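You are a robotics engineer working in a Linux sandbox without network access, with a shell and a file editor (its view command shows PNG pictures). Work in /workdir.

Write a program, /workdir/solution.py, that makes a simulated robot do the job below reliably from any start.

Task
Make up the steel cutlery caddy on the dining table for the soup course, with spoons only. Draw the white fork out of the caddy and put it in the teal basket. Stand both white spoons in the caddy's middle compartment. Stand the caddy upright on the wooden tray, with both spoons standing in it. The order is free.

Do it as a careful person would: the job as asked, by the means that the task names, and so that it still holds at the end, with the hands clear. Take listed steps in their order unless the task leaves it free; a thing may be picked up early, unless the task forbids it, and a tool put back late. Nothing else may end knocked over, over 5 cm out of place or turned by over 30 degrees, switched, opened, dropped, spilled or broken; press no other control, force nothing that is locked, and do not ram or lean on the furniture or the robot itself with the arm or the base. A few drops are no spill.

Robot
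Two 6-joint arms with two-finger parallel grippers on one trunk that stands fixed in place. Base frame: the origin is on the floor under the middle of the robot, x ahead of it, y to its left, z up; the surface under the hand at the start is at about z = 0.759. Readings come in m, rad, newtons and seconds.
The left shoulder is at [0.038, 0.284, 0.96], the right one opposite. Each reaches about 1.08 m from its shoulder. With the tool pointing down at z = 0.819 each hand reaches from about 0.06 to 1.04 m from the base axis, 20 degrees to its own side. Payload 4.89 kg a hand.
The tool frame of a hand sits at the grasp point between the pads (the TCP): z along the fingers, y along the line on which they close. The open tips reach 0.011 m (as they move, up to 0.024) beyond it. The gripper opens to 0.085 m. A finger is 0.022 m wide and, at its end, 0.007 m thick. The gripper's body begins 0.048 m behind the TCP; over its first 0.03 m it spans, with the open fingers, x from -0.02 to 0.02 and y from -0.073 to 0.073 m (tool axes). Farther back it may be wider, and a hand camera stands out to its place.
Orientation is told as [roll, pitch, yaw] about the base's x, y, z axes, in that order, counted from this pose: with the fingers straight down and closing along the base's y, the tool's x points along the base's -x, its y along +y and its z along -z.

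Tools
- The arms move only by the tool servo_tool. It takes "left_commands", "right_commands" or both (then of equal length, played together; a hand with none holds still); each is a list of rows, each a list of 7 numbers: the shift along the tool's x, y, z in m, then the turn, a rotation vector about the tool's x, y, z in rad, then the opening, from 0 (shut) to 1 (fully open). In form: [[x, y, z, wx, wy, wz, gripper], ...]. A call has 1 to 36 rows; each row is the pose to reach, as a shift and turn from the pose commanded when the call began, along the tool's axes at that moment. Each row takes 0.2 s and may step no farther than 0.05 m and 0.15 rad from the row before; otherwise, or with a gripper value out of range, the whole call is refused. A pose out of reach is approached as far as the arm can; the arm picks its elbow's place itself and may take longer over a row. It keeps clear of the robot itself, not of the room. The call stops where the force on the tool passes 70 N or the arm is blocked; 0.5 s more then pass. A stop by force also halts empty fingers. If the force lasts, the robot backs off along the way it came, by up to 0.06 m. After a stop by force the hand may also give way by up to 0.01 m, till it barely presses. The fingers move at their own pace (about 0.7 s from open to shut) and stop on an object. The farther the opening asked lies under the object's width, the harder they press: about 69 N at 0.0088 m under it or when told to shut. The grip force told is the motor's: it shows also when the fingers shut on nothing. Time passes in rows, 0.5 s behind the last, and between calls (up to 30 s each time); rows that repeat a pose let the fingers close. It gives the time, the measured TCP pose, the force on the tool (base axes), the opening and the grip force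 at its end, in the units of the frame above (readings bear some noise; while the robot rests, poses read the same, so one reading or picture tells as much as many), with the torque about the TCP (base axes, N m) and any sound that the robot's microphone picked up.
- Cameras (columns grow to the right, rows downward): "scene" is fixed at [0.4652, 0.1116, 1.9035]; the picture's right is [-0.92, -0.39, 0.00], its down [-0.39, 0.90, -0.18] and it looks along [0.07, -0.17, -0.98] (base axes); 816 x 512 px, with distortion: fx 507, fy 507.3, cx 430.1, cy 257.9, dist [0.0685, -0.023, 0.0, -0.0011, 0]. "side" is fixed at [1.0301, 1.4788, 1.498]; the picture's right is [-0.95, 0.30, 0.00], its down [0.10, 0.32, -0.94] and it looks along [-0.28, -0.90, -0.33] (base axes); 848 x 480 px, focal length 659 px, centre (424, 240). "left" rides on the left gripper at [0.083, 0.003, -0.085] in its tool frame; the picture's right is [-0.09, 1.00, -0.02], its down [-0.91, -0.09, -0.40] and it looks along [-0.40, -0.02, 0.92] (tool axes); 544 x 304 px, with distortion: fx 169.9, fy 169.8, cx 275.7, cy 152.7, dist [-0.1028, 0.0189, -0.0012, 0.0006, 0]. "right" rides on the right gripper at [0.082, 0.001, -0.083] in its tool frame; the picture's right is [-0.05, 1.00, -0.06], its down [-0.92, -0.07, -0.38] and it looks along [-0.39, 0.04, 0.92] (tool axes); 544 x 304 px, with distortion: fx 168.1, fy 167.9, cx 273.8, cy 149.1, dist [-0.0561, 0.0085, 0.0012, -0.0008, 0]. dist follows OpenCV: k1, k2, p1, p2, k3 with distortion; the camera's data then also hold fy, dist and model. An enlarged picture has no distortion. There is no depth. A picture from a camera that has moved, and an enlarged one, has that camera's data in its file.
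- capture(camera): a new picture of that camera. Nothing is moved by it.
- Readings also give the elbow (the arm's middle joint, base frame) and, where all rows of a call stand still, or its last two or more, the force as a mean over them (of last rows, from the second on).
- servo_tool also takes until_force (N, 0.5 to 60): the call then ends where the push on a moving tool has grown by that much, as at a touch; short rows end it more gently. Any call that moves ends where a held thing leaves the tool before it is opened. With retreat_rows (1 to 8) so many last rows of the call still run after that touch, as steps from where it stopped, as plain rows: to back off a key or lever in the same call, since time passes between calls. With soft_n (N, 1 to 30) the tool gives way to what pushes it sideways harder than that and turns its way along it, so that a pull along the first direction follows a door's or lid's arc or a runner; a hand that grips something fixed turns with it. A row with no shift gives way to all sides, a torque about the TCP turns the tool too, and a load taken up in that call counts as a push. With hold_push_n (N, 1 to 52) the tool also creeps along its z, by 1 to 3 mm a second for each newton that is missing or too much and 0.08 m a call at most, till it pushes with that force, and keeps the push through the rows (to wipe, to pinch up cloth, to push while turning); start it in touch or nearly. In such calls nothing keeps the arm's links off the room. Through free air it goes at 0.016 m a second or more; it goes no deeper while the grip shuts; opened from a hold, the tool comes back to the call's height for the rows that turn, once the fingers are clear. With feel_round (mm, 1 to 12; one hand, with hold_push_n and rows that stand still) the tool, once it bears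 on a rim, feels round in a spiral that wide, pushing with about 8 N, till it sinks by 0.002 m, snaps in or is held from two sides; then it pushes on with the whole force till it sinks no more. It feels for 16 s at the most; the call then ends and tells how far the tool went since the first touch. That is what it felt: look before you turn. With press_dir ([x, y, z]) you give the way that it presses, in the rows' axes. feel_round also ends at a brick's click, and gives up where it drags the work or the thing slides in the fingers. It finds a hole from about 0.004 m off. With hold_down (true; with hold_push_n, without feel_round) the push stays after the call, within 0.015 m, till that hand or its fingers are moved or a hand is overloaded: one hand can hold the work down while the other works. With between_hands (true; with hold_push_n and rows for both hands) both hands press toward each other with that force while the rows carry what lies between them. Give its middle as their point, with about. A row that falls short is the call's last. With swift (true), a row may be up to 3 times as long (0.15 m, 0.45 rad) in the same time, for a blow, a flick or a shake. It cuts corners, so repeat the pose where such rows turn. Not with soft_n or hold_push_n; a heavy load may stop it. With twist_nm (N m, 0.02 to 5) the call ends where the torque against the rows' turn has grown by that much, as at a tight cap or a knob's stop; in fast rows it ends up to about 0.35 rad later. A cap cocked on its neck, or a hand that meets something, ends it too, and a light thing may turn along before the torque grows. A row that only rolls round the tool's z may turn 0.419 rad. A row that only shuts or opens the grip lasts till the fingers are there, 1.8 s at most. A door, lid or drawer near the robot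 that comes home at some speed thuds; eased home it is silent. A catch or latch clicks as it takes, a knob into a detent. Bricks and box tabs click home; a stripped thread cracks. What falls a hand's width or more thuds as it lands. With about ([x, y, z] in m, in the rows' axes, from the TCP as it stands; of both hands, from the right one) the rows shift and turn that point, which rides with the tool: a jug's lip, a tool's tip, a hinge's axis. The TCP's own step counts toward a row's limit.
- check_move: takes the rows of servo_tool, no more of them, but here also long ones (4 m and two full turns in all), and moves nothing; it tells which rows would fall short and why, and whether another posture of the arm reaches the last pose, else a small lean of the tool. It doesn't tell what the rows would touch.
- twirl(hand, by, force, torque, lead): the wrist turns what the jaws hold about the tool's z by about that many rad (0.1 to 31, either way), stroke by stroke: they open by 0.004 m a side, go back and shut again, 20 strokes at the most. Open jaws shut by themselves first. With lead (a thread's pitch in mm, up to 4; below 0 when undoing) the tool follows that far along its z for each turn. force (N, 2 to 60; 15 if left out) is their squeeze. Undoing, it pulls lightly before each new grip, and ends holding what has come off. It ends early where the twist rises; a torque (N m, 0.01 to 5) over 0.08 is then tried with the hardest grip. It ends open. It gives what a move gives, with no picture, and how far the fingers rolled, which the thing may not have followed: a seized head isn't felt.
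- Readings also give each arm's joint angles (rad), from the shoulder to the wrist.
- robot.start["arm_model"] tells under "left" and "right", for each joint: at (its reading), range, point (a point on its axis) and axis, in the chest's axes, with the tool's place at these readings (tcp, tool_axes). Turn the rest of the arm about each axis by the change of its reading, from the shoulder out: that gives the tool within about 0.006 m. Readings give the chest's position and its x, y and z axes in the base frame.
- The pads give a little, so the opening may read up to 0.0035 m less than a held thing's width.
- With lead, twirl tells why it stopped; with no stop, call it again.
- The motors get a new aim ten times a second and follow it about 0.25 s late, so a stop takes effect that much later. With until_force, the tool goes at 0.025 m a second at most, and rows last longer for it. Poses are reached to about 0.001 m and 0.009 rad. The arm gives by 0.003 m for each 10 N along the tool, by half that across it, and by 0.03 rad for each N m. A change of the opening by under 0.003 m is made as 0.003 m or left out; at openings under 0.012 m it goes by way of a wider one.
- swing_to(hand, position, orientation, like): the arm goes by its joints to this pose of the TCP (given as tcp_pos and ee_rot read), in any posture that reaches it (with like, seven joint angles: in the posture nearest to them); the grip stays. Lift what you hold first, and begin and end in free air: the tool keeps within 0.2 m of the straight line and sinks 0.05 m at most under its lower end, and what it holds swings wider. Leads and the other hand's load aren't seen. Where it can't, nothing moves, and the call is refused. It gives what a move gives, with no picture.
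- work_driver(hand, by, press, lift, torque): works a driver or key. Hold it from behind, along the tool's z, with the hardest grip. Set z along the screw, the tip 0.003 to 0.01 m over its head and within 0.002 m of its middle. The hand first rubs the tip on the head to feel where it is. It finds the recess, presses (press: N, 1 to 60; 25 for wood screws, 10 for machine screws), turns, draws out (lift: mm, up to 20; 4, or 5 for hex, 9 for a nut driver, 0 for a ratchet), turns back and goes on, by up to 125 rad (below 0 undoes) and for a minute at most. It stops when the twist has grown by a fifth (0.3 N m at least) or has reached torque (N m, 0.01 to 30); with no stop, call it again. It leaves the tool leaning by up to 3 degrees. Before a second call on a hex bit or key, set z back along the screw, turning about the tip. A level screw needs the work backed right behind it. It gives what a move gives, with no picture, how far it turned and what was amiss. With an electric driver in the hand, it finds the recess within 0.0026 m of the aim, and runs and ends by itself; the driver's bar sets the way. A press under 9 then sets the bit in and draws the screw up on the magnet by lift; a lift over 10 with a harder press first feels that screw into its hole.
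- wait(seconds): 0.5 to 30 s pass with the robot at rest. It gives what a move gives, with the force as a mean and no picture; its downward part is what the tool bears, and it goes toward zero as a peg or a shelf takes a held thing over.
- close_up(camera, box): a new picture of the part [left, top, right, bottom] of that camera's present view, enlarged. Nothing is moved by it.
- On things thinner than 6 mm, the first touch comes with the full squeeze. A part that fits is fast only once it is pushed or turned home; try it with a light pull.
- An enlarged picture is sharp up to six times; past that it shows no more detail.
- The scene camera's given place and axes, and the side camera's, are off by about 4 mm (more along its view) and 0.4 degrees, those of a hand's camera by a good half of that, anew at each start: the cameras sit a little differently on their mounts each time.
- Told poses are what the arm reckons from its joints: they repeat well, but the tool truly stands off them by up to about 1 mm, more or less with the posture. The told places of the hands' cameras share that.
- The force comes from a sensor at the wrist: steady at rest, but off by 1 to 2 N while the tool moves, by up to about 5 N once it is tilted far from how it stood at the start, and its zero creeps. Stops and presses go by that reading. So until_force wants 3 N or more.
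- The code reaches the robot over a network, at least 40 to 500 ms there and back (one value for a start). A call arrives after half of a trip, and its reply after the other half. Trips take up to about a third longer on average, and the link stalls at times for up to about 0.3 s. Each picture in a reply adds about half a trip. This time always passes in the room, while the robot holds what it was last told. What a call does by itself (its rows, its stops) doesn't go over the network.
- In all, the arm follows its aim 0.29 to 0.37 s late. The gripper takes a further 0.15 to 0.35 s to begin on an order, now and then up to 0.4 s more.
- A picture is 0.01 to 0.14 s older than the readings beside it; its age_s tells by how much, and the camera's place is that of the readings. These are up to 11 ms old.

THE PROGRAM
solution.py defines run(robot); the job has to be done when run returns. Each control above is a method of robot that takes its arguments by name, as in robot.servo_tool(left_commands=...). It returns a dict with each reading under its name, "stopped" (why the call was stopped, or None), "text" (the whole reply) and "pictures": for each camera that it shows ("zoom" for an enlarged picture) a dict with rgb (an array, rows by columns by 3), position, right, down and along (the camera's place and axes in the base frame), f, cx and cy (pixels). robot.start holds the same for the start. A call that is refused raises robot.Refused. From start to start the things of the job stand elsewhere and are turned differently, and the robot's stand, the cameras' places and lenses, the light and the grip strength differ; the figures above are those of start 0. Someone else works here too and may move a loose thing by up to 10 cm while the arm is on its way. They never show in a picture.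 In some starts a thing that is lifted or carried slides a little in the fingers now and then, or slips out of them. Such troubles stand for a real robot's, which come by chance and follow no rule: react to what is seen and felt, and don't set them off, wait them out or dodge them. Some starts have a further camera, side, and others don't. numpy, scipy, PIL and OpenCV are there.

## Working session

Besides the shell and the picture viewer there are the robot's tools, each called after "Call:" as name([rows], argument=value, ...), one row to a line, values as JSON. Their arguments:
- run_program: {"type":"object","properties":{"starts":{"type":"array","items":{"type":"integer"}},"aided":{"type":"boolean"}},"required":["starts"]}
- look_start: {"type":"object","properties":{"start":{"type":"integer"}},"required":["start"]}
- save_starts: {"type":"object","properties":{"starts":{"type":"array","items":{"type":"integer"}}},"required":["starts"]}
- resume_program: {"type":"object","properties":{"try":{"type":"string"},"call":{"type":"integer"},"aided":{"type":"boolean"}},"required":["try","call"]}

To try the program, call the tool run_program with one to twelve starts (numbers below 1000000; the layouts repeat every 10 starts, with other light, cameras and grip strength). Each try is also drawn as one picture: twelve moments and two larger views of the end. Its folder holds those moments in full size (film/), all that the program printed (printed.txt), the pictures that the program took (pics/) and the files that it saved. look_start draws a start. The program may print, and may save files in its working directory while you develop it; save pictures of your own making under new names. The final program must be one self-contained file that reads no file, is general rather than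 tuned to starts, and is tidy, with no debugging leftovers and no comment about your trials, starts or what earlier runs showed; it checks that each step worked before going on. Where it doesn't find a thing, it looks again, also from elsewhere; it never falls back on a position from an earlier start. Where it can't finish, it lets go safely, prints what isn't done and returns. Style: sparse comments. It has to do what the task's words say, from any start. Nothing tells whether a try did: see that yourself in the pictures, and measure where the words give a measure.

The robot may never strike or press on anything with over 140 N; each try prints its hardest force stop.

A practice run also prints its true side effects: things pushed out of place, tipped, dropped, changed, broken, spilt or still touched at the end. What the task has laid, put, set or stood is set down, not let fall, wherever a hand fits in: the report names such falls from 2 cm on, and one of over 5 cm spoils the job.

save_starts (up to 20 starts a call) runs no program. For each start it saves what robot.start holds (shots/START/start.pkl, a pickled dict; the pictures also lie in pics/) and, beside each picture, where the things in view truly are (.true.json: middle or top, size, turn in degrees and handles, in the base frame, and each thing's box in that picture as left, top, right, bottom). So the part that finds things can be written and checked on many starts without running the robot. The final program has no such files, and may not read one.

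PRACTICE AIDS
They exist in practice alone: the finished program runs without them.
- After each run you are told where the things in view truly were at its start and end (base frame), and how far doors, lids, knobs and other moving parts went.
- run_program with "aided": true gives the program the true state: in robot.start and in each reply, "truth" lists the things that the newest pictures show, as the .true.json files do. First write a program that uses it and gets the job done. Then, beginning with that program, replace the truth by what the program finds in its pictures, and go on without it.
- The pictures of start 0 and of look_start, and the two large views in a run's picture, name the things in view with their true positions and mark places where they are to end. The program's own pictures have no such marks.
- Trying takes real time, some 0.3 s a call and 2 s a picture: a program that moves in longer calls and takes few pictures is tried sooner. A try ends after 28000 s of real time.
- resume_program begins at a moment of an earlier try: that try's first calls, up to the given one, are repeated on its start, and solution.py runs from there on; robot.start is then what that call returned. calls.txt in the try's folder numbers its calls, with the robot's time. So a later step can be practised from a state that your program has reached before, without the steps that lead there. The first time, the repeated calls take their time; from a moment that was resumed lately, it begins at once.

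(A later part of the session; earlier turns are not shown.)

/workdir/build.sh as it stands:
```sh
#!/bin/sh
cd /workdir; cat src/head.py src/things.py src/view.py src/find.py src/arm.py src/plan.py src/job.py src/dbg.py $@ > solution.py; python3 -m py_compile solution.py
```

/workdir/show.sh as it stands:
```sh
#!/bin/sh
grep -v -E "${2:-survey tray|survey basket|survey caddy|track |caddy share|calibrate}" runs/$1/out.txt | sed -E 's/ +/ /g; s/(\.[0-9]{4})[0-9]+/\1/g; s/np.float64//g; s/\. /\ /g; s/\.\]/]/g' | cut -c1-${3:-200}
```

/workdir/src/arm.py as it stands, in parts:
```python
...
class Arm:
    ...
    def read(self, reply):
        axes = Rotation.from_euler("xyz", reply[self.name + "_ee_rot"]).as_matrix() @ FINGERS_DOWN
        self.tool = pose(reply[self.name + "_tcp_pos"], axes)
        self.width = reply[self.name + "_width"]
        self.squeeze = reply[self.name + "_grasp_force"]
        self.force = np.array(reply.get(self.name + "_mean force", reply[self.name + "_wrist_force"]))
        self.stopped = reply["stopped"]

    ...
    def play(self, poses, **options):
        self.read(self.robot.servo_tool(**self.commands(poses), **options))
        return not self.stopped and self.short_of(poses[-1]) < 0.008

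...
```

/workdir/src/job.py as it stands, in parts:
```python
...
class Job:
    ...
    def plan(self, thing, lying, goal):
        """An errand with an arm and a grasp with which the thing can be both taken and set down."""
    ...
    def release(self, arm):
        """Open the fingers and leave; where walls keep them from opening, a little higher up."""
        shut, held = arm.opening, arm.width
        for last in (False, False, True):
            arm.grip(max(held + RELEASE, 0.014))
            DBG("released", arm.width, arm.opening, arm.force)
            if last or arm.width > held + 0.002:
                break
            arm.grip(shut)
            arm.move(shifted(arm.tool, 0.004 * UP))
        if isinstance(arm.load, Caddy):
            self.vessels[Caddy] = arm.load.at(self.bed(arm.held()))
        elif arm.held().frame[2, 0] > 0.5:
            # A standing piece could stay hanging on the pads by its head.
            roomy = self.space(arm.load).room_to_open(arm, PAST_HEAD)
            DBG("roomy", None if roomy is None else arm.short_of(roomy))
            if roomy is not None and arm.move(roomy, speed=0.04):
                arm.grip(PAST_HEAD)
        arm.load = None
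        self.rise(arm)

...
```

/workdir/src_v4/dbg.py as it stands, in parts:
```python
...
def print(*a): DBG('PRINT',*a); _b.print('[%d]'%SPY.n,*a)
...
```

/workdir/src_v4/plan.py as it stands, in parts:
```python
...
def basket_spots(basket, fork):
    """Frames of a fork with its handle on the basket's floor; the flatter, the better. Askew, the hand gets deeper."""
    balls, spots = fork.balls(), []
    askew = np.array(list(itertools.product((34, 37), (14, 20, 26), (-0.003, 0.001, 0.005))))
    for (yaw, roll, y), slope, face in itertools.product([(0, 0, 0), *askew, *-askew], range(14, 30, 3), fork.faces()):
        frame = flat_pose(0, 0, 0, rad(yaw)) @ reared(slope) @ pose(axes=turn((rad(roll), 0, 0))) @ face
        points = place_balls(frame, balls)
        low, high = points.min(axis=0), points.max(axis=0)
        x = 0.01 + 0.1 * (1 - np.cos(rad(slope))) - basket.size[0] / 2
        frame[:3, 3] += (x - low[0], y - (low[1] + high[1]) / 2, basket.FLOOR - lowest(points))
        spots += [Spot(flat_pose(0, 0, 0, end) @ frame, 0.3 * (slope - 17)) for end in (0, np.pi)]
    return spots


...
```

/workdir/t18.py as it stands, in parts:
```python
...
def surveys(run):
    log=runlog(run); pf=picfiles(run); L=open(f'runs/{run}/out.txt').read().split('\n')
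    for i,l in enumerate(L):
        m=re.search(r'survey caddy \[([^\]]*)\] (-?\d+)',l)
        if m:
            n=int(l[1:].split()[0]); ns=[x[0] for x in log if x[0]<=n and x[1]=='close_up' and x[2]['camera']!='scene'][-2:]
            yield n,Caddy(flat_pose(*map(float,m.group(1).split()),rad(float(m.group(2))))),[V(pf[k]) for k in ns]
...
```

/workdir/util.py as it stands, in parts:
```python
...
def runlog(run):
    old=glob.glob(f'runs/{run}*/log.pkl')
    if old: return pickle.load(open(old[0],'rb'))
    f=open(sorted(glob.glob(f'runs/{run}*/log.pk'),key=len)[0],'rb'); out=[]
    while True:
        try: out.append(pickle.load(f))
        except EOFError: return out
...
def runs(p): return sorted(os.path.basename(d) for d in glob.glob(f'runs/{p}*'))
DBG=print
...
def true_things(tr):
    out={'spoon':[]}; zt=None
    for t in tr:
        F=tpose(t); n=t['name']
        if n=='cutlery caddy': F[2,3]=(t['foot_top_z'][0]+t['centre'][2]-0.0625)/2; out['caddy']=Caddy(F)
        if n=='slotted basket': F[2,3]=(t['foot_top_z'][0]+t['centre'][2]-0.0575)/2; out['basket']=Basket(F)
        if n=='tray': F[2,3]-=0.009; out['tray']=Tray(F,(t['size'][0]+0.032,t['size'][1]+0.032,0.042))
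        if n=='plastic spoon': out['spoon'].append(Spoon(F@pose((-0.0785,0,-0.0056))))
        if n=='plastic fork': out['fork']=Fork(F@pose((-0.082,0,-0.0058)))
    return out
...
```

```bash
cd /workdir && grep -n "fork.faces()" src/plan.py && sed -i 's/range(14, 30, 3), fork.faces()/range(11, 30, 3), fork.faces()/' src/plan.py && ./build.sh && cat > t26.py <<'E'
from util import *
import sys,re
for run in [r for p in sys.argv[1:] for r in runs(p)]:
    log=runlog(run); L=open(f'runs/{run}/out.txt').read().split('\n')
    if not log[0][3].get('truth'): continue
    def tr(n,name):
        return [[t for t in l[3]['truth'] if t['name']==name] for l in log if l[0]<=n and l[1]=='servo_tool' and any(t['name']==name for t in l[3]['truth'])][-1]
    out=[]; cur=None
    for l in L:
        m=re.match(r'\[(\d+) ',l)
        if not m: continue
        n=int(m[1])
        if ' plan ' in l: el=l.split('elev')[1].split()[0]
        if ' in hand ' in l: cur=[k for k in('fork','spoon','caddy') if k in l][0]; n0=n
        if ' lowered ' in l: low=l.split('lowered')[1].split()[:2]
        if ' released ' in l and cur!='caddy':
            a=tr(n-1,'plastic '+cur); b=tr(n+5,'plastic '+cur)
            d=max((x['centre'][2]-y['centre'][2] for x,y in zip(a,b)),key=abs)
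            s=f'{cur}({el},{low[0][0]}{1000*float(low[1]):.0f}) fall {1000*d:.0f}'
            if cur=='fork': s+=' basket %.0f'%(1000*np.linalg.norm(np.subtract(tr(n0,'slotted basket')[0]['centre'],tr(n+5,'slotted basket')[0]['centre'])))
            out.append(s)
    print(run[-3:],' | '.join(out))
E
python3 t26.py 018
```

```text
92:    for (yaw, roll, y), slope, face in itertools.product([(0, 0, 0), *askew, *-askew], range(14, 30, 3), fork.faces()):
120 spoon(75,F-2) fall 15 | spoon(75,F-3) fall 5
121 fork(19,F-3) fall 17 basket 2 | spoon(78,T0) fall 6 | spoon(82,F-3) fall 8 | spoon(1,T-0) fall 0
122 fork(31,F-3) fall 31 basket 0 | spoon(78,T1) fall 6 | spoon(0,T1) fall 0 | spoon(75,F-2) fall 7
123 spoon(78,T0) fall 1 | spoon(81,F-2) fall 9
124 spoon(78,T2) fall 8 | spoon(75,F-2) fall 6
125 fork(31,F-2) fall 34 basket 0 | spoon(78,F-2) fall 8 | spoon(75,F-1) fall 6
126 spoon(78,T1) fall 6
127 spoon(75,T-0) fall 6
128 fork(19,T2) fall 21 basket 0 | spoon(75,F-3) fall 13 | spoon(1,T3) fall 17 | spoon(75,T1) fall 6
129 spoon(0,T2) fall 1 | spoon(75,F-3) fall 3
```

Call:
run_program(starts=[170,171,172,173,174,175,176,177,178,179,162,167], aided=true)

```text
start 170: the program ran to its end; ended at 527 s after 234 calls; force stops 0; side effects: none; picture: runs/022_start170/film.png
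truly, at the start (base frame, m): plastic fork middle [0.586, -0.031, 0.847], turned -11.0 degrees; slotted basket middle [0.442, -0.295, 0.817], turned 130.0 degrees; plastic spoon middle [0.293, -0.051, 0.765], turned -99.0 degrees; middle caddy compartment top [0.596, 0.03, 0.769], turned -116.0 degrees; plastic spoon middle [0.419, 0.171, 0.765], turned -139.0 degrees; cutlery caddy middle [0.596, 0.03, 0.822], turned -116.0 degrees; tray top [0.861, 0.034, 0.768], turned 89.0 degrees
truly, at the end (base frame, m): plastic fork middle [0.425, -0.278, 0.769], turned -16.0 degrees; slotted basket middle [0.441, -0.295, 0.817], turned 130.0 degrees; plastic spoon middle [0.857, 0.056, 0.85], turned -177.0 degrees; middle caddy compartment top [0.866, 0.071, 0.777], turned 0.0 degrees; plastic spoon middle [0.873, 0.073, 0.849], turned -3.0 degrees; cutlery caddy middle [0.866, 0.071, 0.83], turned 0.0 degrees; tray top [0.861, 0.034, 0.768], turned 89.0 degrees
[234] Done.

start 171: the program ran to its end; ended at 420 s after 219 calls; force stops 0; side effects: none; picture: runs/022_start171/film.png
truly, at the start (base frame, m): plastic fork middle [0.849, -0.08, 0.848], turned -43.0 degrees; slotted basket middle [0.925, -0.308, 0.817], turned -144.0 degrees; plastic spoon middle [0.522, -0.045, 0.765], turned 142.0 degrees; middle caddy compartment top [0.874, -0.023, 0.769], turned -134.0 degrees; plastic spoon middle [0.701, 0.096, 0.765], turned 136.0 degrees; cutlery caddy middle [0.874, -0.023, 0.822], turned -134.0 degrees; tray top [1.022, 0.229, 0.769], turned -51.0 degrees
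truly, at the end (base frame, m): plastic fork middle [0.942, -0.296, 0.77], turned -114.0 degrees; slotted basket middle [0.925, -0.307, 0.817], turned -144.0 degrees; plastic spoon middle [1.047, 0.223, 0.853], turned 35.0 degrees; middle caddy compartment top [1.024, 0.231, 0.779], turned -141.0 degrees; plastic spoon middle [1.027, 0.239, 0.85], turned 46.0 degrees; cutlery caddy middle [1.024, 0.231, 0.832], turned -141.0 degrees; tray top [1.022, 0.229, 0.769], turned -51.0 degrees
[27] Looking again: the fingers met something on their way to the fork.
[219] Done.

start 172: the program ran to its end; ended at 367 s after 187 calls; force stops 0; side effects: none; picture: runs/022_start172/film.png
truly, at the start (base frame, m): plastic fork middle [0.81, -0.191, 0.851], turned 70.0 degrees; slotted basket middle [0.331, -0.214, 0.82], turned 85.0 degrees; plastic spoon middle [0.551, -0.154, 0.768], turned 89.0 degrees; middle caddy compartment top [0.748, -0.19, 0.772], turned -21.0 degrees; plastic spoon middle [0.495, 0.062, 0.768], turned -133.0 degrees; cutlery caddy middle [0.748, -0.19, 0.825], turned -21.0 degrees; tray top [1.022, -0.073, 0.771], turned -90.0 degrees
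truly, at the end (base frame, m): plastic fork middle [0.325, -0.24, 0.772], turned 48.0 degrees; slotted basket middle [0.33, -0.214, 0.82], turned 85.0 degrees; plastic spoon middle [1.017, -0.096, 0.852], turned -180.0 degrees; middle caddy compartment top [1.024, -0.108, 0.78], turned 0.0 degrees; plastic spoon middle [1.031, -0.11, 0.852], turned 0.0 degrees; cutlery caddy middle [1.024, -0.108, 0.833], turned 0.0 degrees; tray top [1.022, -0.073, 0.771], turned -90.0 degrees
[187] Done.

start 173: the program ran to its end; ended at 443 s after 219 calls; force stops 0; side effects: none; picture: runs/022_start173/film.png
truly, at the start (base frame, m): plastic fork middle [0.675, 0.169, 0.843], turned -98.0 degrees; slotted basket middle [0.488, -0.309, 0.813], turned 147.0 degrees; plastic spoon middle [0.564, -0.161, 0.761], turned 169.0 degrees; middle caddy compartment top [0.736, 0.176, 0.765], turned 170.0 degrees; plastic spoon middle [0.423, 0.044, 0.761], turned -115.0 degrees; cutlery caddy middle [0.736, 0.176, 0.818], turned 170.0 degrees; tray top [0.97, -0.19, 0.764], turned 171.0 degrees
truly, at the end (base frame, m): plastic fork middle [0.5, -0.319, 0.766], turned 118.0 degrees; slotted basket middle [0.488, -0.311, 0.813], turned 147.0 degrees; plastic spoon middle [0.948, -0.189, 0.84], turned -146.0 degrees; middle caddy compartment top [0.947, -0.187, 0.774], turned 80.0 degrees; plastic spoon middle [0.961, -0.209, 0.85], turned -97.0 degrees; cutlery caddy middle [0.947, -0.187, 0.827], turned 80.0 degrees; tray top [0.97, -0.19, 0.764], turned 171.0 degrees
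[29] Looking again: the fingers did not close on the fork as they should.
[219] Done.

start 174: the program ran to its end; ended at 359 s after 185 calls; force stops 0; side effects: none; picture: runs/022_start174/film.png
truly, at the start (base frame, m): plastic fork middle [0.709, -0.155, 0.851], turned 18.0 degrees; slotted basket middle [0.528, -0.293, 0.82], turned 104.0 degrees; plastic spoon middle [0.473, 0.044, 0.769], turned -81.0 degrees; middle caddy compartment top [0.671, -0.105, 0.772], turned -72.0 degrees; plastic spoon middle [0.333, 0.13, 0.769], turned 60.0 degrees; cutlery caddy middle [0.671, -0.105, 0.825], turned -72.0 degrees; tray top [0.939, -0.055, 0.772], turned -73.0 degrees
truly, at the end (base frame, m): plastic fork middle [0.531, -0.315, 0.773], turned 69.0 degrees; slotted basket middle [0.526, -0.294, 0.82], turned 104.0 degrees; plastic spoon middle [0.934, -0.042, 0.857], turned 16.0 degrees; middle caddy compartment top [0.921, -0.062, 0.781], turned 16.0 degrees; plastic spoon middle [0.915, -0.067, 0.853], turned -164.0 degrees; cutlery caddy middle [0.921, -0.062, 0.834], turned 16.0 degrees; tray top [0.939, -0.055, 0.772], turned -73.0 degrees
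[185] Done.

start 175: the program ran to its end; ended at 395 s after 185 calls; force stops 0; side effects: none; picture: runs/022_start175/film.png
truly, at the start (base frame, m): plastic fork middle [0.635, -0.277, 0.844], turned -53.0 degrees; slotted basket middle [0.559, -0.426, 0.813], turned 15.0 degrees; plastic spoon middle [0.658, 0.089, 0.761], turned -48.0 degrees; middle caddy compartment top [0.669, -0.225, 0.765], turned -143.0 degrees; plastic spoon middle [0.382, 0.142, 0.761], turned 69.0 degrees; cutlery caddy middle [0.669, -0.225, 0.818], turned -143.0 degrees; tray top [1.02, -0.283, 0.764], turned 84.0 degrees
truly, at the end (base frame, m): plastic fork middle [0.537, -0.43, 0.765], turned -19.0 degrees; slotted basket middle [0.558, -0.425, 0.813], turned 14.0 degrees; plastic spoon middle [1.025, -0.283, 0.846], turned -12.0 degrees; middle caddy compartment top [1.018, -0.28, 0.773], turned 175.0 degrees; plastic spoon middle [1.039, -0.261, 0.85], turned 5.0 degrees; cutlery caddy middle [1.018, -0.28, 0.826], turned 175.0 degrees; tray top [1.02, -0.283, 0.764], turned 84.0 degrees
[185] Done.

start 176: the program ran to its end; ended at 575 s after 243 calls; force stops 0; side effects: none; picture: runs/022_start176/film.png
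truly, at the start (base frame, m): plastic fork middle [0.733, -0.066, 0.855], turned 118.0 degrees; slotted basket middle [0.427, -0.164, 0.825], turned 80.0 degrees; plastic spoon middle [0.756, 0.093, 0.773], turned -149.0 degrees; middle caddy compartment top [0.692, -0.103, 0.777], turned 22.0 degrees; plastic spoon middle [0.495, 0.227, 0.773], turned 65.0 degrees; cutlery caddy middle [0.692, -0.103, 0.83], turned 22.0 degrees; tray top [1.029, 0.056, 0.777], turned -87.0 degrees
truly, at the end (base frame, m): plastic fork middle [0.423, -0.183, 0.778], turned 112.0 degrees; slotted basket middle [0.429, -0.165, 0.825], turned 80.0 degrees; plastic spoon middle [0.96, 0.16, 0.852], turned -32.0 degrees; middle caddy compartment top [0.958, 0.161, 0.787], turned -88.0 degrees; plastic spoon middle [0.981, 0.169, 0.858], turned 109.0 degrees; cutlery caddy middle [0.958, 0.161, 0.84], turned -88.0 degrees; tray top [1.029, 0.056, 0.777], turned -87.0 degrees
[33] Looking again: the fork can't be set down in its place as it is held.
[243] Done.

start 177: the program ran to its end; ended at 454 s after 224 calls; force stops 0; side effects: none; picture: runs/022_start177/film.png
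truly, at the start (base frame, m): plastic fork middle [0.676, 0.077, 0.853], turned 85.0 degrees; slotted basket middle [0.468, -0.148, 0.822], turned 40.0 degrees; plastic spoon middle [0.567, 0.251, 0.77], turned -92.0 degrees; plastic spoon middle [0.332, 0.205, 0.77], turned -86.0 degrees; cutlery caddy middle [0.616, 0.062, 0.827], turned -5.0 degrees; tray top [0.898, 0.152, 0.774], turned 100.0 degrees
truly, at the end (base frame, m): plastic fork middle [0.454, -0.162, 0.775], turned 71.0 degrees; slotted basket middle [0.468, -0.148, 0.822], turned 40.0 degrees; plastic spoon middle [0.906, 0.17, 0.855], turned 4.0 degrees; middle caddy compartment top [0.896, 0.186, 0.783], turned 10.0 degrees; plastic spoon middle [0.893, 0.16, 0.856], turned 178.0 degrees; cutlery caddy middle [0.896, 0.186, 0.836], turned 10.0 degrees; tray top [0.898, 0.152, 0.774], turned 100.0 degrees
[224] Done.

start 178: the program ran to its end; ended at 493 s after 225 calls; force stops 0; side effects: none; picture: runs/022_start178/film.png
truly, at the start (base frame, m): plastic fork middle [0.559, -0.409, 0.855], turned -81.0 degrees; slotted basket middle [0.346, -0.232, 0.824], turned -132.0 degrees; plastic spoon middle [0.542, 0.011, 0.772], turned 14.0 degrees; middle caddy compartment top [0.613, -0.38, 0.776], turned -172.0 degrees; plastic spoon middle [0.339, -0.021, 0.772], turned -112.0 degrees; cutlery caddy middle [0.613, -0.38, 0.829], turned -172.0 degrees; tray top [0.907, -0.264, 0.775], turned 87.0 degrees
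truly, at the end (base frame, m): plastic fork middle [0.329, -0.251, 0.776], turned 15.0 degrees; slotted basket middle [0.346, -0.232, 0.824], turned -132.0 degrees; plastic spoon middle [0.92, -0.266, 0.856], turned -2.0 degrees; middle caddy compartment top [0.913, -0.264, 0.785], turned 177.0 degrees; plastic spoon middle [0.906, -0.25, 0.856], turned 177.0 degrees; cutlery caddy middle [0.913, -0.264, 0.838], turned 177.0 degrees; tray top [0.907, -0.264, 0.775], turned 87.0 degrees
[225] Done.

start 179: the program ran to its end; ended at 383 s after 210 calls; force stops 0; side effects: none; picture: runs/022_start179/film.png
truly, at the start (base frame, m): plastic fork middle [0.823, -0.189, 0.839], turned -47.0 degrees; slotted basket middle [0.637, -0.21, 0.808], turned -51.0 degrees; plastic spoon middle [0.407, 0.061, 0.756], turned -125.0 degrees; middle caddy compartment top [0.852, -0.134, 0.76], turned -138.0 degrees; plastic spoon middle [0.488, -0.047, 0.756], turned -34.0 degrees; cutlery caddy middle [0.852, -0.134, 0.813], turned -138.0 degrees; tray top [0.81, 0.302, 0.76], turned 8.0 degrees
truly, at the end (base frame, m): plastic fork middle [0.623, -0.19, 0.761], turned -88.0 degrees; slotted basket middle [0.637, -0.209, 0.808], turned -51.0 degrees; plastic spoon middle [0.809, 0.319, 0.838], turned 16.0 degrees; middle caddy compartment top [0.809, 0.306, 0.769], turned -82.0 degrees; plastic spoon middle [0.807, 0.313, 0.841], turned 95.0 degrees; cutlery caddy middle [0.809, 0.306, 0.822], turned -82.0 degrees; tray top [0.81, 0.302, 0.76], turned 8.0 degrees
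[113] Looking again: the spoon has been moved.
[210] Done.

start 162: the program ran to its end; ended at 401 s after 187 calls; force stops 0; side effects: none; picture: runs/022_start162/film.png
truly, at the start (base frame, m): plastic fork middle [0.81, -0.191, 0.851], turned 70.0 degrees; slotted basket middle [0.331, -0.214, 0.82], turned 85.0 degrees; plastic spoon middle [0.551, -0.154, 0.768], turned 89.0 degrees; middle caddy compartment top [0.748, -0.19, 0.772], turned -21.0 degrees; plastic spoon middle [0.495, 0.062, 0.768], turned -133.0 degrees; cutlery caddy middle [0.748, -0.19, 0.825], turned -21.0 degrees; tray top [1.022, -0.073, 0.771], turned -90.0 degrees
truly, at the end (base frame, m): plastic fork middle [0.326, -0.238, 0.772], turned 48.0 degrees; slotted basket middle [0.33, -0.214, 0.82], turned 84.0 degrees; plastic spoon middle [1.015, -0.092, 0.852], turned -180.0 degrees; middle caddy compartment top [1.023, -0.105, 0.78], turned 0.0 degrees; plastic spoon middle [1.03, -0.107, 0.852], turned 0.0 degrees; cutlery caddy middle [1.023, -0.105, 0.833], turned 0.0 degrees; tray top [1.022, -0.073, 0.771], turned -90.0 degrees
[187] Done.

start 167: the program ran to its end; ended at 446 s after 225 calls; force stops 0; side effects: none; picture: runs/022_start167/film.png
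truly, at the start (base frame, m): plastic fork middle [0.676, 0.077, 0.853], turned 85.0 degrees; slotted basket middle [0.468, -0.148, 0.822], turned 40.0 degrees; plastic spoon middle [0.567, 0.251, 0.77], turned -92.0 degrees; plastic spoon middle [0.332, 0.205, 0.77], turned -86.0 degrees; cutlery caddy middle [0.616, 0.062, 0.827], turned -5.0 degrees; tray top [0.898, 0.152, 0.774], turned 100.0 degrees
truly, at the end (base frame, m): plastic fork middle [0.452, -0.163, 0.775], turned 71.0 degrees; slotted basket middle [0.467, -0.149, 0.822], turned 40.0 degrees; plastic spoon middle [0.893, 0.137, 0.855], turned -171.0 degrees; middle caddy compartment top [0.898, 0.153, 0.783], turned 10.0 degrees; plastic spoon middle [0.905, 0.154, 0.855], turned 10.0 degrees; cutlery caddy middle [0.898, 0.153, 0.836], turned 10.0 degrees; tray top [0.898, 0.152, 0.774], turned 100.0 degrees
[225] Done.
```

```bash
cd /workdir && python3 t26.py 022; grep -h END runs/022*/out.txt | sed -E "s/plastic //g; s/[(),']//g" | tr '\n' ';'; echo; grep -c -e "leant on" -e EXC -e REFUSED runs/022*/out.txt | grep -v :0; for s in 171 173 176; do echo == $s; ./show.sh 022_start$s "hardest press|contents|across|calibrate|known|survey|caddy share" 170 | sed -n '1,/Looking again/p'; done;  ./show.sh 022_start176 "hardest press|contents|across|calibrate|known|survey|caddy share" 170 | sed -n '/Looking again/,$p' | head -24
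```

```text
162 fork(11,F-1) fall 16 basket 1 | spoon(78,F-2) fall 6 | spoon(75,T1) fall 6
167 fork(14,T1) fall 21 basket 1 | spoon(0,T1) fall 1 | spoon(78,T1) fall 6 | spoon(75,T2) fall 6
170 fork(11,F-2) fall 15 basket 1 | spoon(78,T2) fall 6 | spoon(0,T1) fall 0 | spoon(75,T2) fall 5
171 fork(20,T-0) fall 28 basket 1 | spoon(78,T1) fall 6 | spoon(78,T1) fall 0
172 fork(11,F-3) fall 14 basket 1 | spoon(78,T2) fall 6 | spoon(75,T1) fall 6
173 fork(26,T5) fall 38 basket 1 | spoon(78,F-2) fall 6 | spoon(81,F-2) fall 10
174 fork(14,F-3) fall 16 basket 2 | spoon(78,F-1) fall 6 | spoon(75,F-3) fall 2
175 fork(14,F-2) fall 18 basket 1 | spoon(78,T1) fall 2 | spoon(81,T1) fall 2
176 fork(14,F-3) fall 11 basket 0 | fork(11,T5) fall 24 basket 1 | spoon(78,F-3) fall 2 | spoon(75,T2) fall 5
177 fork(14,F-2) fall 19 basket 0 | spoon(0,T1) fall 1 | spoon(78,T2) fall 6 | spoon(75,T-0) fall 1
178 fork(14,F-2) fall 18 basket 0 | spoon(75,T0) fall 6 | spoon(0,T2) fall 0 | spoon(75,T2) fall 6
179 fork(11,T2) fall 18 basket 1 | spoon(78,F-3) fall 9 | spoon(81,F-2) fall 8
[187 401s] END [fork 0 spoon 61 spoon 61] cpu 63;[225 446s] END [fork 0 spoon 61 spoon 61] cpu 86;[234 527s] END [fork 0 spoon 62 spoon 61] cpu 81;[219 420s] END [fork 0 spoon 67 spoon 61] cpu 70;[187 367s] END [fork 0 spoon 61 spoon 61] cpu 62;[219 443s] END [fork 0 spoon 73 spoon 71] cpu 71;[185 359s] END [fork 0 spoon 70 spoon 61] cpu 73;[185 394s] END [fork 0 spoon 64 spoon 76] cpu 64;[243 575s] END [fork 0 spoon 51 spoon 61] cpu 83;[224 454s] END [fork 0 spoon 61 spoon 67] cpu 84;[225 492s] END [fork 0 spoon 61 spoon 61] cpu 78;[210 383s] END [fork 0 spoon 57 spoon 61] cpu 76;
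== 171
[19 24s] standing head[-58 -41 131] foot[-60 6 10] fork m0.71 [ 0.863 -0.093 0.888] tilt 68 up 0.37 err head[-4 0 -1] foot[-4 0 1] true tilt 69
[20 24s] plan 2.70 right pad [92 1 15] tilt 36 roll -6 open 0.022 lean 32 -> 31 slack 0.61 0.89 spot [92 51 5] yaw -143 elev 11 face 1
[22 43s] track right 0.85 caddy [ 0.874 -0.023 0.757] 46 err [ 0.2 -0.1 -2.7] 0.2deg
[23 43s] recheck fork m0.74 [ 0.863 -0.094 0.889] tilt 68 up 0.38 err head[-3 -0 -2] foot[-3 -0 1] true tilt 69
[25 48s] track right 0.81 caddy [ 0.877 -0.023 0.757] 46 err [ 2.7 0.3 -2.8] 0.3deg
[26 48s] recheck fork m0.66 [ 0.866 -0.093 0.889] tilt 67 up 0.39 err head[-2 2 -3] foot[-2 2 1] true tilt 69
[27 52s] servo_tool stopped in row 10 (right hand): the force on the tool changed by as much as was asked; the commanded pose now lies on the row's line, as far along as 
[27 52s] PRINT Looking again: the fingers met something on their way to the fork.
== 173
[17 19s] standing head[ 59 40 128] foot[ 61 -15 10] fork m0.68 [0.671 0.148 0.883] tilt 64 up 0.43 err head[-3 -1 -2] foot[-3 -2 4] true tilt 67
[18 19s] plan 2.48 left pad [90 1 13] tilt 36 roll -6 open 0.022 lean 29 -> 31 slack 1.08 0.83 spot [-92 -51 5] yaw 37 elev 11 face 1
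[21 44s] track left 0.88 caddy [0.736 0.176 0.755] 170 err [ 0 -0.4 -0.7] -0.4deg
[22 44s] recheck fork m0.73 [0.672 0.147 0.885] tilt 64 up 0.43 err head[-1 -0 -2] foot[-1 -0 4] true tilt 67
[24 50s] track left 0.86 caddy [0.737 0.175 0.755] 170 err [ 0.8 -0.8 -0.2] -0.4deg
[25 50s] recheck fork m0.69 [0.672 0.146 0.885] tilt 64 up 0.43 err head[-0 0 -2] foot[0 1 3] true tilt 67
[27 57s] at grasp False [0.0798 1.0032 0.6548] [2.1 1.5 1.6]
[28 59s] gripped 0.0172 91.6 0.0095 [-0.0202 1.0032 0.8548] [1.77 1.41 2.22]
[29 61s] PRINT Looking again: the fingers did not close on the fork as they should.
== 176
[17 25s] standing head[ 51 40 128] foot[ 57 -13 10] fork m0.61 [ 0.724 -0.047 0.895] tilt 65 up 0.42 err head[-3 -1 -2] foot[-3 -1 3] true tilt 67
[18 25s] plan 4.69 right pad [87 -1 17] tilt 42 roll 6 open 0.017 lean 23 -> 33 slack 0.97 0.58 spot [-91 -44 4] yaw 34 elev 14 face 1
[21 51s] track right 0.86 caddy [ 0.691 -0.102 0.766] 22 err [-0.7 1.3 -1.5] -0.4deg
[22 51s] recheck fork m0.67 [ 0.724 -0.046 0.895] tilt 65 up 0.42 err head[-2 -1 -2] foot[-2 -0 3] true tilt 67
[24 57s] track right 0.85 caddy [ 0.691 -0.101 0.766] 22 err [-1.2 1.8 -1 ] -0.2deg
[25 57s] recheck fork m0.64 [ 0.723 -0.045 0.896] tilt 65 up 0.42 err head[-1 -1 -3] foot[-1 -0 2] true tilt 67
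[27 65s] at grasp False [ 0.0735 -0.0668 0.9133] [-0.2 -0.9 0.3]
[28 68s] gripped 0.009 18.8 0.0088 [ 0.2735 -0.0668 1.1133] [ 0.19 -0.82 2.16]
[32 74s] track right 0.86 basket [ 0.426 -0.163 0.767] 80 err [-0.5 0.9 -0.6] 0.0deg
[33 74s] in hand 35 fork m0.49 [ 0.415 -0.157 1.035] tilt 88 up 0.03 err head[-10 -3 -5] foot[-10 -2 -6] true tilt 88
[33 74s] not lowering ((0.0113), (0.0835)) [ 0.4313 -0.0214 0.1343]
[33 74s] PRINT Looking again: the fork can't be set down in its place as it is held.
[33 74s] PRINT Looking again: the fork can't be set down in its place as it is held.
[41 95s] lowered False -0.0026 [-0.3 0.3 -0.1]
[42 98s] released 0.0137 0.014 [-0.3 0.24 0.15]
[42 98s] roomy 0.0320
[59 128s] standing head[ 53 39 126] foot[ 61 -19 10] fork m0.61 [ 0.726 -0.047 0.893] tilt 63 up 0.45 err head[-3 -0 -2] foot[-3 -0 1] true tilt 64
[60 128s] plan 2.80 right pad [90 0 13] tilt 36 roll 0 open 0.018 lean 27 -> 31 slack 1.05 0.56 spot [-92 -51 4] yaw 37 elev 11 face 1
[63 155s] track right 0.86 caddy [ 0.69 -0.101 0.766] 22 err [-0.5 1.6 -1.5] -0.3deg
[64 155s] recheck fork m0.67 [ 0.725 -0.046 0.893] tilt 62 up 0.46 err head[-2 -0 -3] foot[-2 1 1] true tilt 64
[66 161s] track right 0.79 caddy [ 0.69 -0.101 0.766] 22 err [-0.5 2.2 -1.2] -0.4deg
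[67 161s] recheck fork m0.62 [ 0.725 -0.046 0.894] tilt 62 up 0.47 err head[-1 -0 -3] foot[-1 0 2] true tilt 64
[69 170s] at grasp False [-0.5898 0.1562 1.0127] [-0.1 -1 0.2]
[70 172s] gripped 0.0094 18.6 0.0095 [-0.5898 -0.2438 0.2127] [ 0.01 -0.93 0.31]
[74 179s] track right 0.89 basket [ 0.428 -0.164 0.768] 80 err [0.8 0.4 0.2] -0.5deg
[75 179s] in hand 2 fork m0.70 [ 0.404 -0.15 1.024] tilt 63 up 0.45 err head[-3 0 -5] foot[-2 -0 1] true tilt 66
[79 194s] servo_tool stopped in row 8 (right hand): the force on the tool changed by as much as was asked; the commanded pose now lies on the row's line, as far along as 
[79 194s] lowered True 0.0162 [-0.7 0.8 1.8]
[83 200s] track right 0.89 basket [ 0.428 -0.164 0.767] 80 err [-0.4 0.4 -0.3] -0.3deg
[84 200s] in hand 8 fork m0.67 [ 0.407 -0.149 0.939] tilt 16 up 0.90 err head[ -6 3 -14] foot[-2 2 18] true tilt 30
[89 214s] servo_tool stopped in row 4 (right hand): the force on the tool changed by as much as was asked; the commanded pose now lies on the row's line, as far along as 
[89 214s] lowered True 0.0046 [-0.6 0.7 2.3]
[90 214s] gone? [] 0.5085
[91 217s] released 0.014 0.014 [-0.74 0.6 2.18]
[110 250s] in basket 0.9898 2388.0
[110 250s] guesses [([0.76, 0.1], (0.91)), ([0.49, 0.23], (0.89)), ([0.67, -0.06], (0.63))]
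```

```bash
cd /workdir && grep -n -e lowered -e released runs/021_start162/out.txt runs/019_start141/out.txt | grep -v "^--" | awk -F: '!s[$1]++ || c[$1]++<1' | cut -c1-120; cat > solution.py <<'E'
def run(robot):
    for t in robot.start["truth"]:
        if "fork" in t["name"] or "basket" in t["name"]: print(t)
E
```

```text
runs/021_start162/out.txt:22:[40 79s] lowered True -0.0013135163668520633 [ 0.7 -2.5 -0.1]
runs/021_start162/out.txt:24:[42 82s] released 0.0144 0.014 [ 1.15 -2.83 -0.24]
runs/019_start141/out.txt:19:[36 70s] lowered True 0.003471318740441265 [-0.4  0.1  0.7]
runs/019_start141/out.txt:21:[38 72s] released 0.014 0.014 [-0.19  0.07  0.36]
```

Call:
resume_program(try="runs/021_start162", call=40, aided=true)

```text
start 162: the program ran to its end; ended at 79 s after 0 calls; force stops 0; side effects: fork caddy is still touched; picture: runs/023_start162/film.png
truly, at the start (base frame, m): plastic fork middle [0.81, -0.191, 0.851], turned 70.0 degrees; slotted basket middle [0.331, -0.214, 0.82], turned 85.0 degrees; plastic spoon middle [0.551, -0.154, 0.768], turned 89.0 degrees; middle caddy compartment top [0.748, -0.19, 0.772], turned -21.0 degrees; plastic spoon middle [0.495, 0.062, 0.768], turned -133.0 degrees; cutlery caddy middle [0.748, -0.19, 0.825], turned -21.0 degrees; tray top [1.022, -0.073, 0.771], turned -90.0 degrees
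truly, at the end (base frame, m): plastic fork middle [0.325, -0.237, 0.793], turned 51.0 degrees; slotted basket middle [0.331, -0.214, 0.82], turned 85.0 degrees; plastic spoon middle [0.551, -0.154, 0.768], turned 89.0 degrees; middle caddy compartment top [0.748, -0.19, 0.772], turned -21.0 degrees; plastic spoon middle [0.495, 0.062, 0.768], turned -133.0 degrees; cutlery caddy middle [0.748, -0.19, 0.825], turned -21.0 degrees; tray top [1.022, -0.073, 0.771], turned -90.0 degrees
{'name': 'plastic fork', 'centre': [0.325, -0.237, 0.792], 'size': [0.164, 0.025, 0.012], 'yaw': 51.0, 'tilt': 21, 'foot_top_z': [0.764, 0.821]}
{'name': 'slotted basket', 'centre': [0.331, -0.214, 0.82], 'size': [0.208, 0.128, 0.115], 'yaw': 85.0, 'tilt': 0, 'foot_top_z': [0.762, 0.877]}
```

Call:
resume_program(try="runs/019_start141", call=36, aided=true)

```text
start 141: the program ran to its end; ended at 70 s after 0 calls; force stops 0; side effects: fork caddy is still touched; picture: runs/024_start141/film.png
truly, at the start (base frame, m): plastic fork middle [0.849, -0.08, 0.848], turned -43.0 degrees; slotted basket middle [0.925, -0.308, 0.817], turned -144.0 degrees; plastic spoon middle [0.522, -0.045, 0.765], turned 142.0 degrees; middle caddy compartment top [0.874, -0.023, 0.769], turned -134.0 degrees; plastic spoon middle [0.701, 0.097, 0.765], turned 136.0 degrees; cutlery caddy middle [0.874, -0.023, 0.822], turned -134.0 degrees; tray top [1.022, 0.229, 0.769], turned -51.0 degrees
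truly, at the end (base frame, m): plastic fork middle [0.943, -0.29, 0.793], turned -112.0 degrees; slotted basket middle [0.925, -0.307, 0.817], turned -144.0 degrees; plastic spoon middle [0.522, -0.045, 0.765], turned 142.0 degrees; middle caddy compartment top [0.874, -0.023, 0.769], turned -134.0 degrees; plastic spoon middle [0.701, 0.097, 0.765], turned 136.0 degrees; cutlery caddy middle [0.874, -0.023, 0.822], turned -134.0 degrees; tray top [1.022, 0.229, 0.769], turned -51.0 degrees
{'name': 'plastic fork', 'centre': [0.943, -0.29, 0.793], 'size': [0.164, 0.025, 0.012], 'yaw': -112.0, 'tilt': 30, 'foot_top_z': [0.76, 0.827]}
{'name': 'slotted basket', 'centre': [0.925, -0.307, 0.817], 'size': [0.208, 0.128, 0.115], 'yaw': -144.0, 'tilt': 0, 'foot_top_z': [0.76, 0.875]}
```

```bash
cd /workdir && sed -i 's/range(11, 30, 3), fork.faces()/range(14, 27, 3), fork.faces()/' src/plan.py && ./build.sh && for r in 021_start160 021_start162 019_start133; do echo == $r; grep -E " plan |gripped|left the tool|PRINT|in hand|recheck spoon" runs/$r/out.txt | awk '/recheck/{r=$0;next} /gripped/{sub(/.*tilt/,"tilt",r); print $1,$2,$3,$4,$5,r; next} {print}' | sed -E 's/ +/ /g; s/\. / /g; s/slack.*spot/spot/; s/; the commanded.*//; s/servo_tool //; s/roll 0 open 0.0..//' | cut -c1-110 | grep -v PRINT; done
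```

```text
== 021_start160
[20 40s] plan 2.50 right pad [90 0 14.] tilt 42  lean 24 -> 33 spot [91 47 4.] yaw -146 elev 14 face 1
[29 61s] gripped 0.0091 34.6 
[34 67s] in hand 3 fork m0.65 [ 0.466 -0.29 1.018] tilt 66 up 0.40 
[70 134s] plan 2.03 left pad [90 0 16.] tilt 54  lean 54 -> 24 spot [-4 0 10.] yaw 180 elev 78 face 1
[78 160s] gripped 0.0104 29.8 tilt -1 up 1.00 
[83 167s] in hand 2 spoon m0.76 [0.586 0.011 1.028] tilt 77 up 0.22 
[113 220s] plan 19.24 left pad [129 0 12.] tilt 18  lean 18 -> 57 spot [ 4 -18 15.] yaw 0 elev 75 face 1
[114 220s] plan 14.62 left pad [84 0 7.] tilt -0  lean 1 -> 0 spot [385 27 758.] yaw 52 elev 0 face 1
[124 252s] gripped 0.0091 22.7 tilt 0 up 1.00 
[127 256s] stopped in row 6 (left hand): the held thing left the tool
[149 292s] plan 5.98 left pad [90 0 15.] tilt 48  lean 48 -> 27 spot [ 4 -18 15.] yaw 0 elev 75 face 1
[158 321s] gripped 0.0104 30.0 tilt -0 up 1.00 
[160 323s] stopped in row 6 (left hand): the held thing left the tool
[182 359s] plan 6.00 left pad [90 0 15.] tilt 48  lean 48 -> 27 spot [ 4 -18 15.] yaw 0 elev 75 face 1
[191 389s] gripped 0.0104 30.5 tilt -0 up 1.00 
[193 392s] stopped in row 12 (left hand): the held thing left the tool
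[213 422s] plan 14.68 left pad [84 0 7.] tilt -0  lean 1 -> 0 spot [380 -77 758.] yaw 67 elev 0 face 1
[223 452s] gripped 0.0091 33.7 tilt -0 up 1.00 
[227 460s] in hand 1 spoon m0.72 [0.429 0.043 0.798] tilt 0 up 1.00 
[255 505s] plan 4.21 left pad [88 0 16.] tilt 60  lean 60 -> 15 spot [ 4 -18 10.] yaw 0 elev 75 face 1
[263 529s] gripped 0.0096 32.5 tilt -1 up 1.00 
[266 534s] heard: thud | stopped in row 1 (left hand): the held thing left the tool
[286 563s] plan 4.12 left pad [88 0 16.] tilt 60  lean 60 -> 15 spot [ 4 -18 10.] yaw 0 elev 75 face 1
[294 586s] gripped 0.0104 30.9 tilt -1 up 1.00 
[299 593s] in hand 2 spoon m0.86 [0.624 0.048 1.028] tilt 73 up 0.29 
[322 630s] plan 2.73 left pad [ 0 43 100.] tilt -0  lean 0 -> 0 spot [35 0 9.] yaw -90 elev 0 face 1
[329 656s] gripped 0.004 43.1 tilt -1 up 1.00 
[334 666s] in hand 0.85 strayed 0.0082 tilt 0.9 caddy [0.867 0.072 0.823] -1 
== 021_start162
[18 22s] plan 2.78 right pad [92 0 16.] tilt 42  lean 26 -> 33 spot [-91 47 4.] yaw -34 elev 14 face 1
[28 56s] gripped 0.0097 57.9 
[33 63s] in hand 1 fork m0.67 [ 0.35 -0.198 1.024] tilt 69 up 0.36 
[69 125s] plan 2.39 left pad [90 0 15.] tilt 48  lean 48 -> 30 spot [-4 0 10.] yaw 180 elev 78 face 1
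[77 150s] gripped 0.0105 52.1 tilt -1 up 1.00 
[80 156s] heard: thud | stopped in row 4 (left hand): the held thing left the tool
[103 195s] plan 6.13 left pad [39 0 3.] tilt 1  lean 0 -> 0 spot [621 -4 771.] yaw 179 elev 1 face -1
[112 221s] gripped 0.0121 40.3 tilt 1 up -1.00 
[117 228s] in hand 2 spoon m0.76 [ 0.492 -0.003 0.795] tilt 2 up -1.00 
[148 280s] plan 1.69 left pad [95 0 -1.] tilt 43  lean 42 -> 33 spot [13 -0 10.] yaw 180 elev 76 face -1
[157 309s] gripped 0.0105 47.1 tilt 0 up -1.00 
[163 321s] in hand 6 spoon m0.78 [ 0.776 -0.2 1.028] tilt 73 up -0.30 
[192 373s] plan 4.17 right pad [88 0 16.] tilt 60  lean 60 -> 15 spot [ 4 -18 10.] yaw 0 elev 75 face 1
[200 402s] gripped 0.0097 53.4 tilt -1 up 1.00 
[205 410s] in hand 0 spoon m0.61 [ 0.728 -0.164 1.031] tilt 75 up 0.26 
[229 451s] plan 4.08 right pad [ 8 43 102.] tilt -30  lean 30 -> 30 spot [-35 0 9.] yaw -60 elev 0 face 1
[236 479s] gripped 0.0039 73.3 tilt -1 up 1.00 
[242 494s] in hand 0.79 strayed 0.0201 tilt 3.2 caddy [ 1.026 -0.102 0.818] 30 
== 019_start133
[18 22s] plan 2.81 left pad [90 1 14.] tilt 42 roll -6 open 0.018 lean 25 -> 33 spot [-91 -47 5.] yaw 34 elev 
[28 60s] gripped 0.0096 26.3 
[33 68s] in hand 3 fork m0.69 [ 0.467 -0.315 0.928] tilt 11 up 0.87 
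[35 74s] stopped in row 17 (left hand): the held thing left the tool
[65 126s] plan 2.07 left pad [90 0 16.] tilt 54  lean 54 -> 24 spot [-4 0 10.] yaw 180 elev 78 face 1
[73 152s] gripped 0.0099 24.5 tilt -1 up 1.00 
[76 159s] heard: thud | stopped in row 5 (left hand): the held thing left the tool
[96 188s] plan 3.68 left pad [93 0 -1.] tilt 31  lean 30 -> 45 spot [13 -0 15.] yaw 180 elev 76 face -1
[106 218s] gripped 0.0104 25.0 tilt 1 up -1.00 
[108 221s] stopped in row 9 (left hand): the held thing left the tool
[130 255s] plan 7.90 left pad [64 0 7.] tilt -0  lean 0 -> 0 spot [676 -13 755.] yaw -169 elev 0 face 1
[140 287s] gripped 0.0099 23.4 tilt -0 up 1.00 
[143 292s] stopped in row 11 (left hand): the held thing left the tool
[166 329s] plan 2.24 left pad [90 0 16.] tilt 54  lean 54 -> 24 spot [-4 0 10.] yaw 180 elev 78 face 1
[175 360s] gripped 0.0104 25.2 tilt -0 up 1.00 
[181 372s] in hand 3 spoon m0.69 [0.755 0.172 1.025] tilt 80 up 0.18 
[209 425s] plan 22.67 right pad [84 0 7.] tilt -0  lean 1 -> 0 spot [ 597 -197 755.] yaw 109 elev 0 face 1
[219 458s] gripped 0.0093 28.0 tilt -0 up 1.00 
[222 463s] stopped in row 8 (right hand): the held thing left the tool
[246 507s] plan 8.37 right pad [90 0 15.] tilt 36  lean 36 -> 45 spot [ -4 -18 20.] yaw 180 elev 81 face 1
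[255 536s] gripped 0.0104 24.8 tilt -0 up 1.00 
[260 546s] in hand 3 spoon m0.74 [0.752 0.192 1.025] tilt 79 up 0.19 
[282 593s] plan 2.45 right pad [ -4 43 101.] tilt 15  lean 15 -> 15 spot [0 0 9.] yaw 0 elev 0 face 1
[289 612s] gripped 0.0041 33.0 tilt -0 up 1.00 
[294 621s] in hand 0.94 strayed 0.0022 tilt 1.2 caddy [ 0.969 -0.191 0.826] 170 
```

```bash
cd /workdir && python3 - <<'E'
import glob,re,numpy as np
rows=[]
for f in sorted(glob.glob('runs/01[5-9]*/out.txt')+glob.glob('runs/02[12]*/out.txt')):
    t=open(f).read(); g=[float(m) for m in re.findall(r'gripped 0\.0(?:0[89]|1[01])\d* ([\d.]+)',t)]
    if g: rows.append((np.median(g),f.split('start')[1].split('/')[0],t.count('left the tool'),t.count('gripped')))
rows.sort(); print(' '.join('%s:%.0fN:%d/%d'%(s,g,a,b) for g,s,a,b in rows))
E
```

```text
100:0N:2/9 31:11N:1/5 38:18N:2/6 153:18N:0/4 38:18N:0/1 120:19N:0/5 176:19N:0/5 32:19N:1/5 38:19N:1/5 165:21N:1/5 163:21N:0/4 125:22N:0/8 113:25N:0/4 133:25N:5/8 136:28N:0/4 168:28N:0/5 37:28N:1/5 137:29N:0/4 177:29N:0/5 117:29N:0/5 154:30N:0/4 175:30N:0/4 160:31N:4/9 112:32N:0/5 36:32N:0/4 174:33N:0/4 130:33N:0/5 100:36N:0/4 166:36N:0/4 30:37N:0/5 127:37N:4/8 121:37N:2/12 104:37N:0/4 124:39N:1/10 35:39N:0/4 173:40N:0/5 123:40N:1/5 101:41N:2/7 109:41N:2/6 171:42N:0/4 39:43N:1/5 134:45N:0/4 109:45N:1/6 135:46N:0/8 114:46N:0/4 140:47N:0/5 170:47N:0/5 169:47N:0/5 102:48N:0/4 128:48N:0/8 139:49N:0/6 107:49N:2/7 103:52N:0/4 162:53N:1/6 105:53N:1/6 131:54N:0/5 172:55N:0/4 106:56N:0/4 162:56N:0/4 111:57N:0/4 138:57N:1/6 115:58N:0/5 161:58N:0/4 164:58N:0/4 167:59N:0/7 126:59N:0/4 167:59N:0/5 141:60N:0/5 129:63N:0/5 33:63N:3/7 122:64N:0/7 116:65N:2/5 34:65N:1/4 178:68N:0/5 132:69N:0/4 179:74N:0/4
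```

```bash
cd /workdir && cat > final.sh <<'E'
#!/bin/sh
cd /workdir; cat src/head.py src/things.py src/view.py src/find.py src/arm.py src/plan.py src/job.py | grep -v -E '^\s*(DBG[_a-z]*\(|robot = DBG_robot)' > solution.py; python3 -m py_compile solution.py
E
chmod +x final.sh; ./final.sh; grep -n -i -E "DBG|truth|pickle|open\(" solution.py; wc solution.py; python3 -m pyflakes solution.py 2>&1 | head; awk 'length>120{print FILENAME": "FNR": "length}' solution.py; python3 - <<'E'
import ast,collections,re
src=open('solution.py').read(); t=ast.parse(src)
names=collections.Counter(re.findall(r'[A-Za-z_]\w*',src))
for n in ast.walk(t):
    if isinstance(n,(ast.FunctionDef,ast.ClassDef)) and names[n.name]<2: print('unused def',n.name)
    if isinstance(n,ast.FunctionDef):
        st={x.id for x in ast.walk(n) if isinstance(x,ast.Name) and isinstance(x.ctx,ast.Store)}|{a.arg for a in n.args.args}
        ld={x.id for x in ast.walk(n) if isinstance(x,ast.Name) and isinstance(x.ctx,ast.Load)}
        u=st-ld-{'_','self','cls'}
        if u: print(n.name,u)
loads={x.attr for x in ast.walk(t) if isinstance(x,ast.Attribute) and isinstance(x.ctx,ast.Load)}|{x.id for x in ast.walk(t) if isinstance(x,ast.Name) and isinstance(x.ctx,ast.Load)}
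print({x.attr for x in ast.walk(t) if isinstance(x,ast.Attribute) and isinstance(x.ctx,ast.Store)}-loads, {x.id for x in ast.walk(t) if isinstance(x,ast.Name) and isinstance(x.ctx,ast.Store)}-loads, {n.name for n in ast.walk(t) if isinstance(n,ast.FunctionDef)}-loads)
E
python3 - <<'E'
from util import *
S={}
for r in runs('0'):
    try: l=runlog(r)
    except Exception: continue
    try:
        for t in l[0][3].get('truth') or []: S.setdefault(t['name'],set()).add(tuple(t['size']))
    except Exception: pass
for k,v in S.items(): print(k,len(v),sorted(v)[0],sorted(v)[-1])
E
grep -n "^# ---" -B3 solution.py | head -40
```

```text
1203:    def room_to_open(self, arm, opening):
1684:            roomy = self.space(arm.load).room_to_open(arm, PAST_HEAD)
 1776 10396 88436 solution.py
python3.13: No module named pyflakes
solution.py: 846: 121
solution.py: 1214: 122
solution.py: 1566: 121
solution.py: 1597: 122
solution.py: 1718: 121
unused def run
visible {'points'}
whiteness {'kind', 'frames'}
crop {'points', 'margin'}
{'squeeze'} {'_'} {'run'}
plastic fork 1 (0.164, 0.025, 0.012) (0.164, 0.025, 0.012)
slotted basket 1 (0.208, 0.128, 0.115) (0.208, 0.128, 0.115)
plastic spoon 1 (0.157, 0.034, 0.012) (0.157, 0.034, 0.012)
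middle caddy compartment 1 (0.054, 0.08) (0.054, 0.08)
cutlery caddy 1 (0.184, 0.09, 0.125) (0.184, 0.09, 0.125)
tray 10 (0.41, 0.289) (0.46, 0.267)
20-    """A step did not work out; the table has to be looked over again."""
21-
22-
23:# ---------------------------------------------------------------- geometry
--
110-    return np.linalg.norm(np.maximum(overhangs, 0), axis=0) + np.minimum(overhangs.max(axis=0), 0)
111-
112-
113:# ---------------------------------------------------------------- the things
--
391-        chain((0.045, 0, -0.118), (0.065, 0, -0.108), 0.009, 3), [[0.081, 0, -0.1, 0.022]]])
392-
393-
394:# ---------------------------------------------------------------- pictures
--
599-        return View(total / (weight[..., None] + 1e-9), tile.eye, tile.axes, focal, centre, np.uint8(weight > 0))
600-
601-
602:# ---------------------------------------------------------------- finding things
--
857-    best = search(share, [0.003] * 3, 0.001, count=900)
858-    return best, share(best[None], 0.0)[0]
859-
860:# ---------------------------------------------------------------- arms
--
1008-
1009-
1010-
1011:# ---------------------------------------------------------------- grasps, places and ways
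--
1250-        yield from last_resorts
1251-
1252-
1253:# ---------------------------------------------------------------- the job
```

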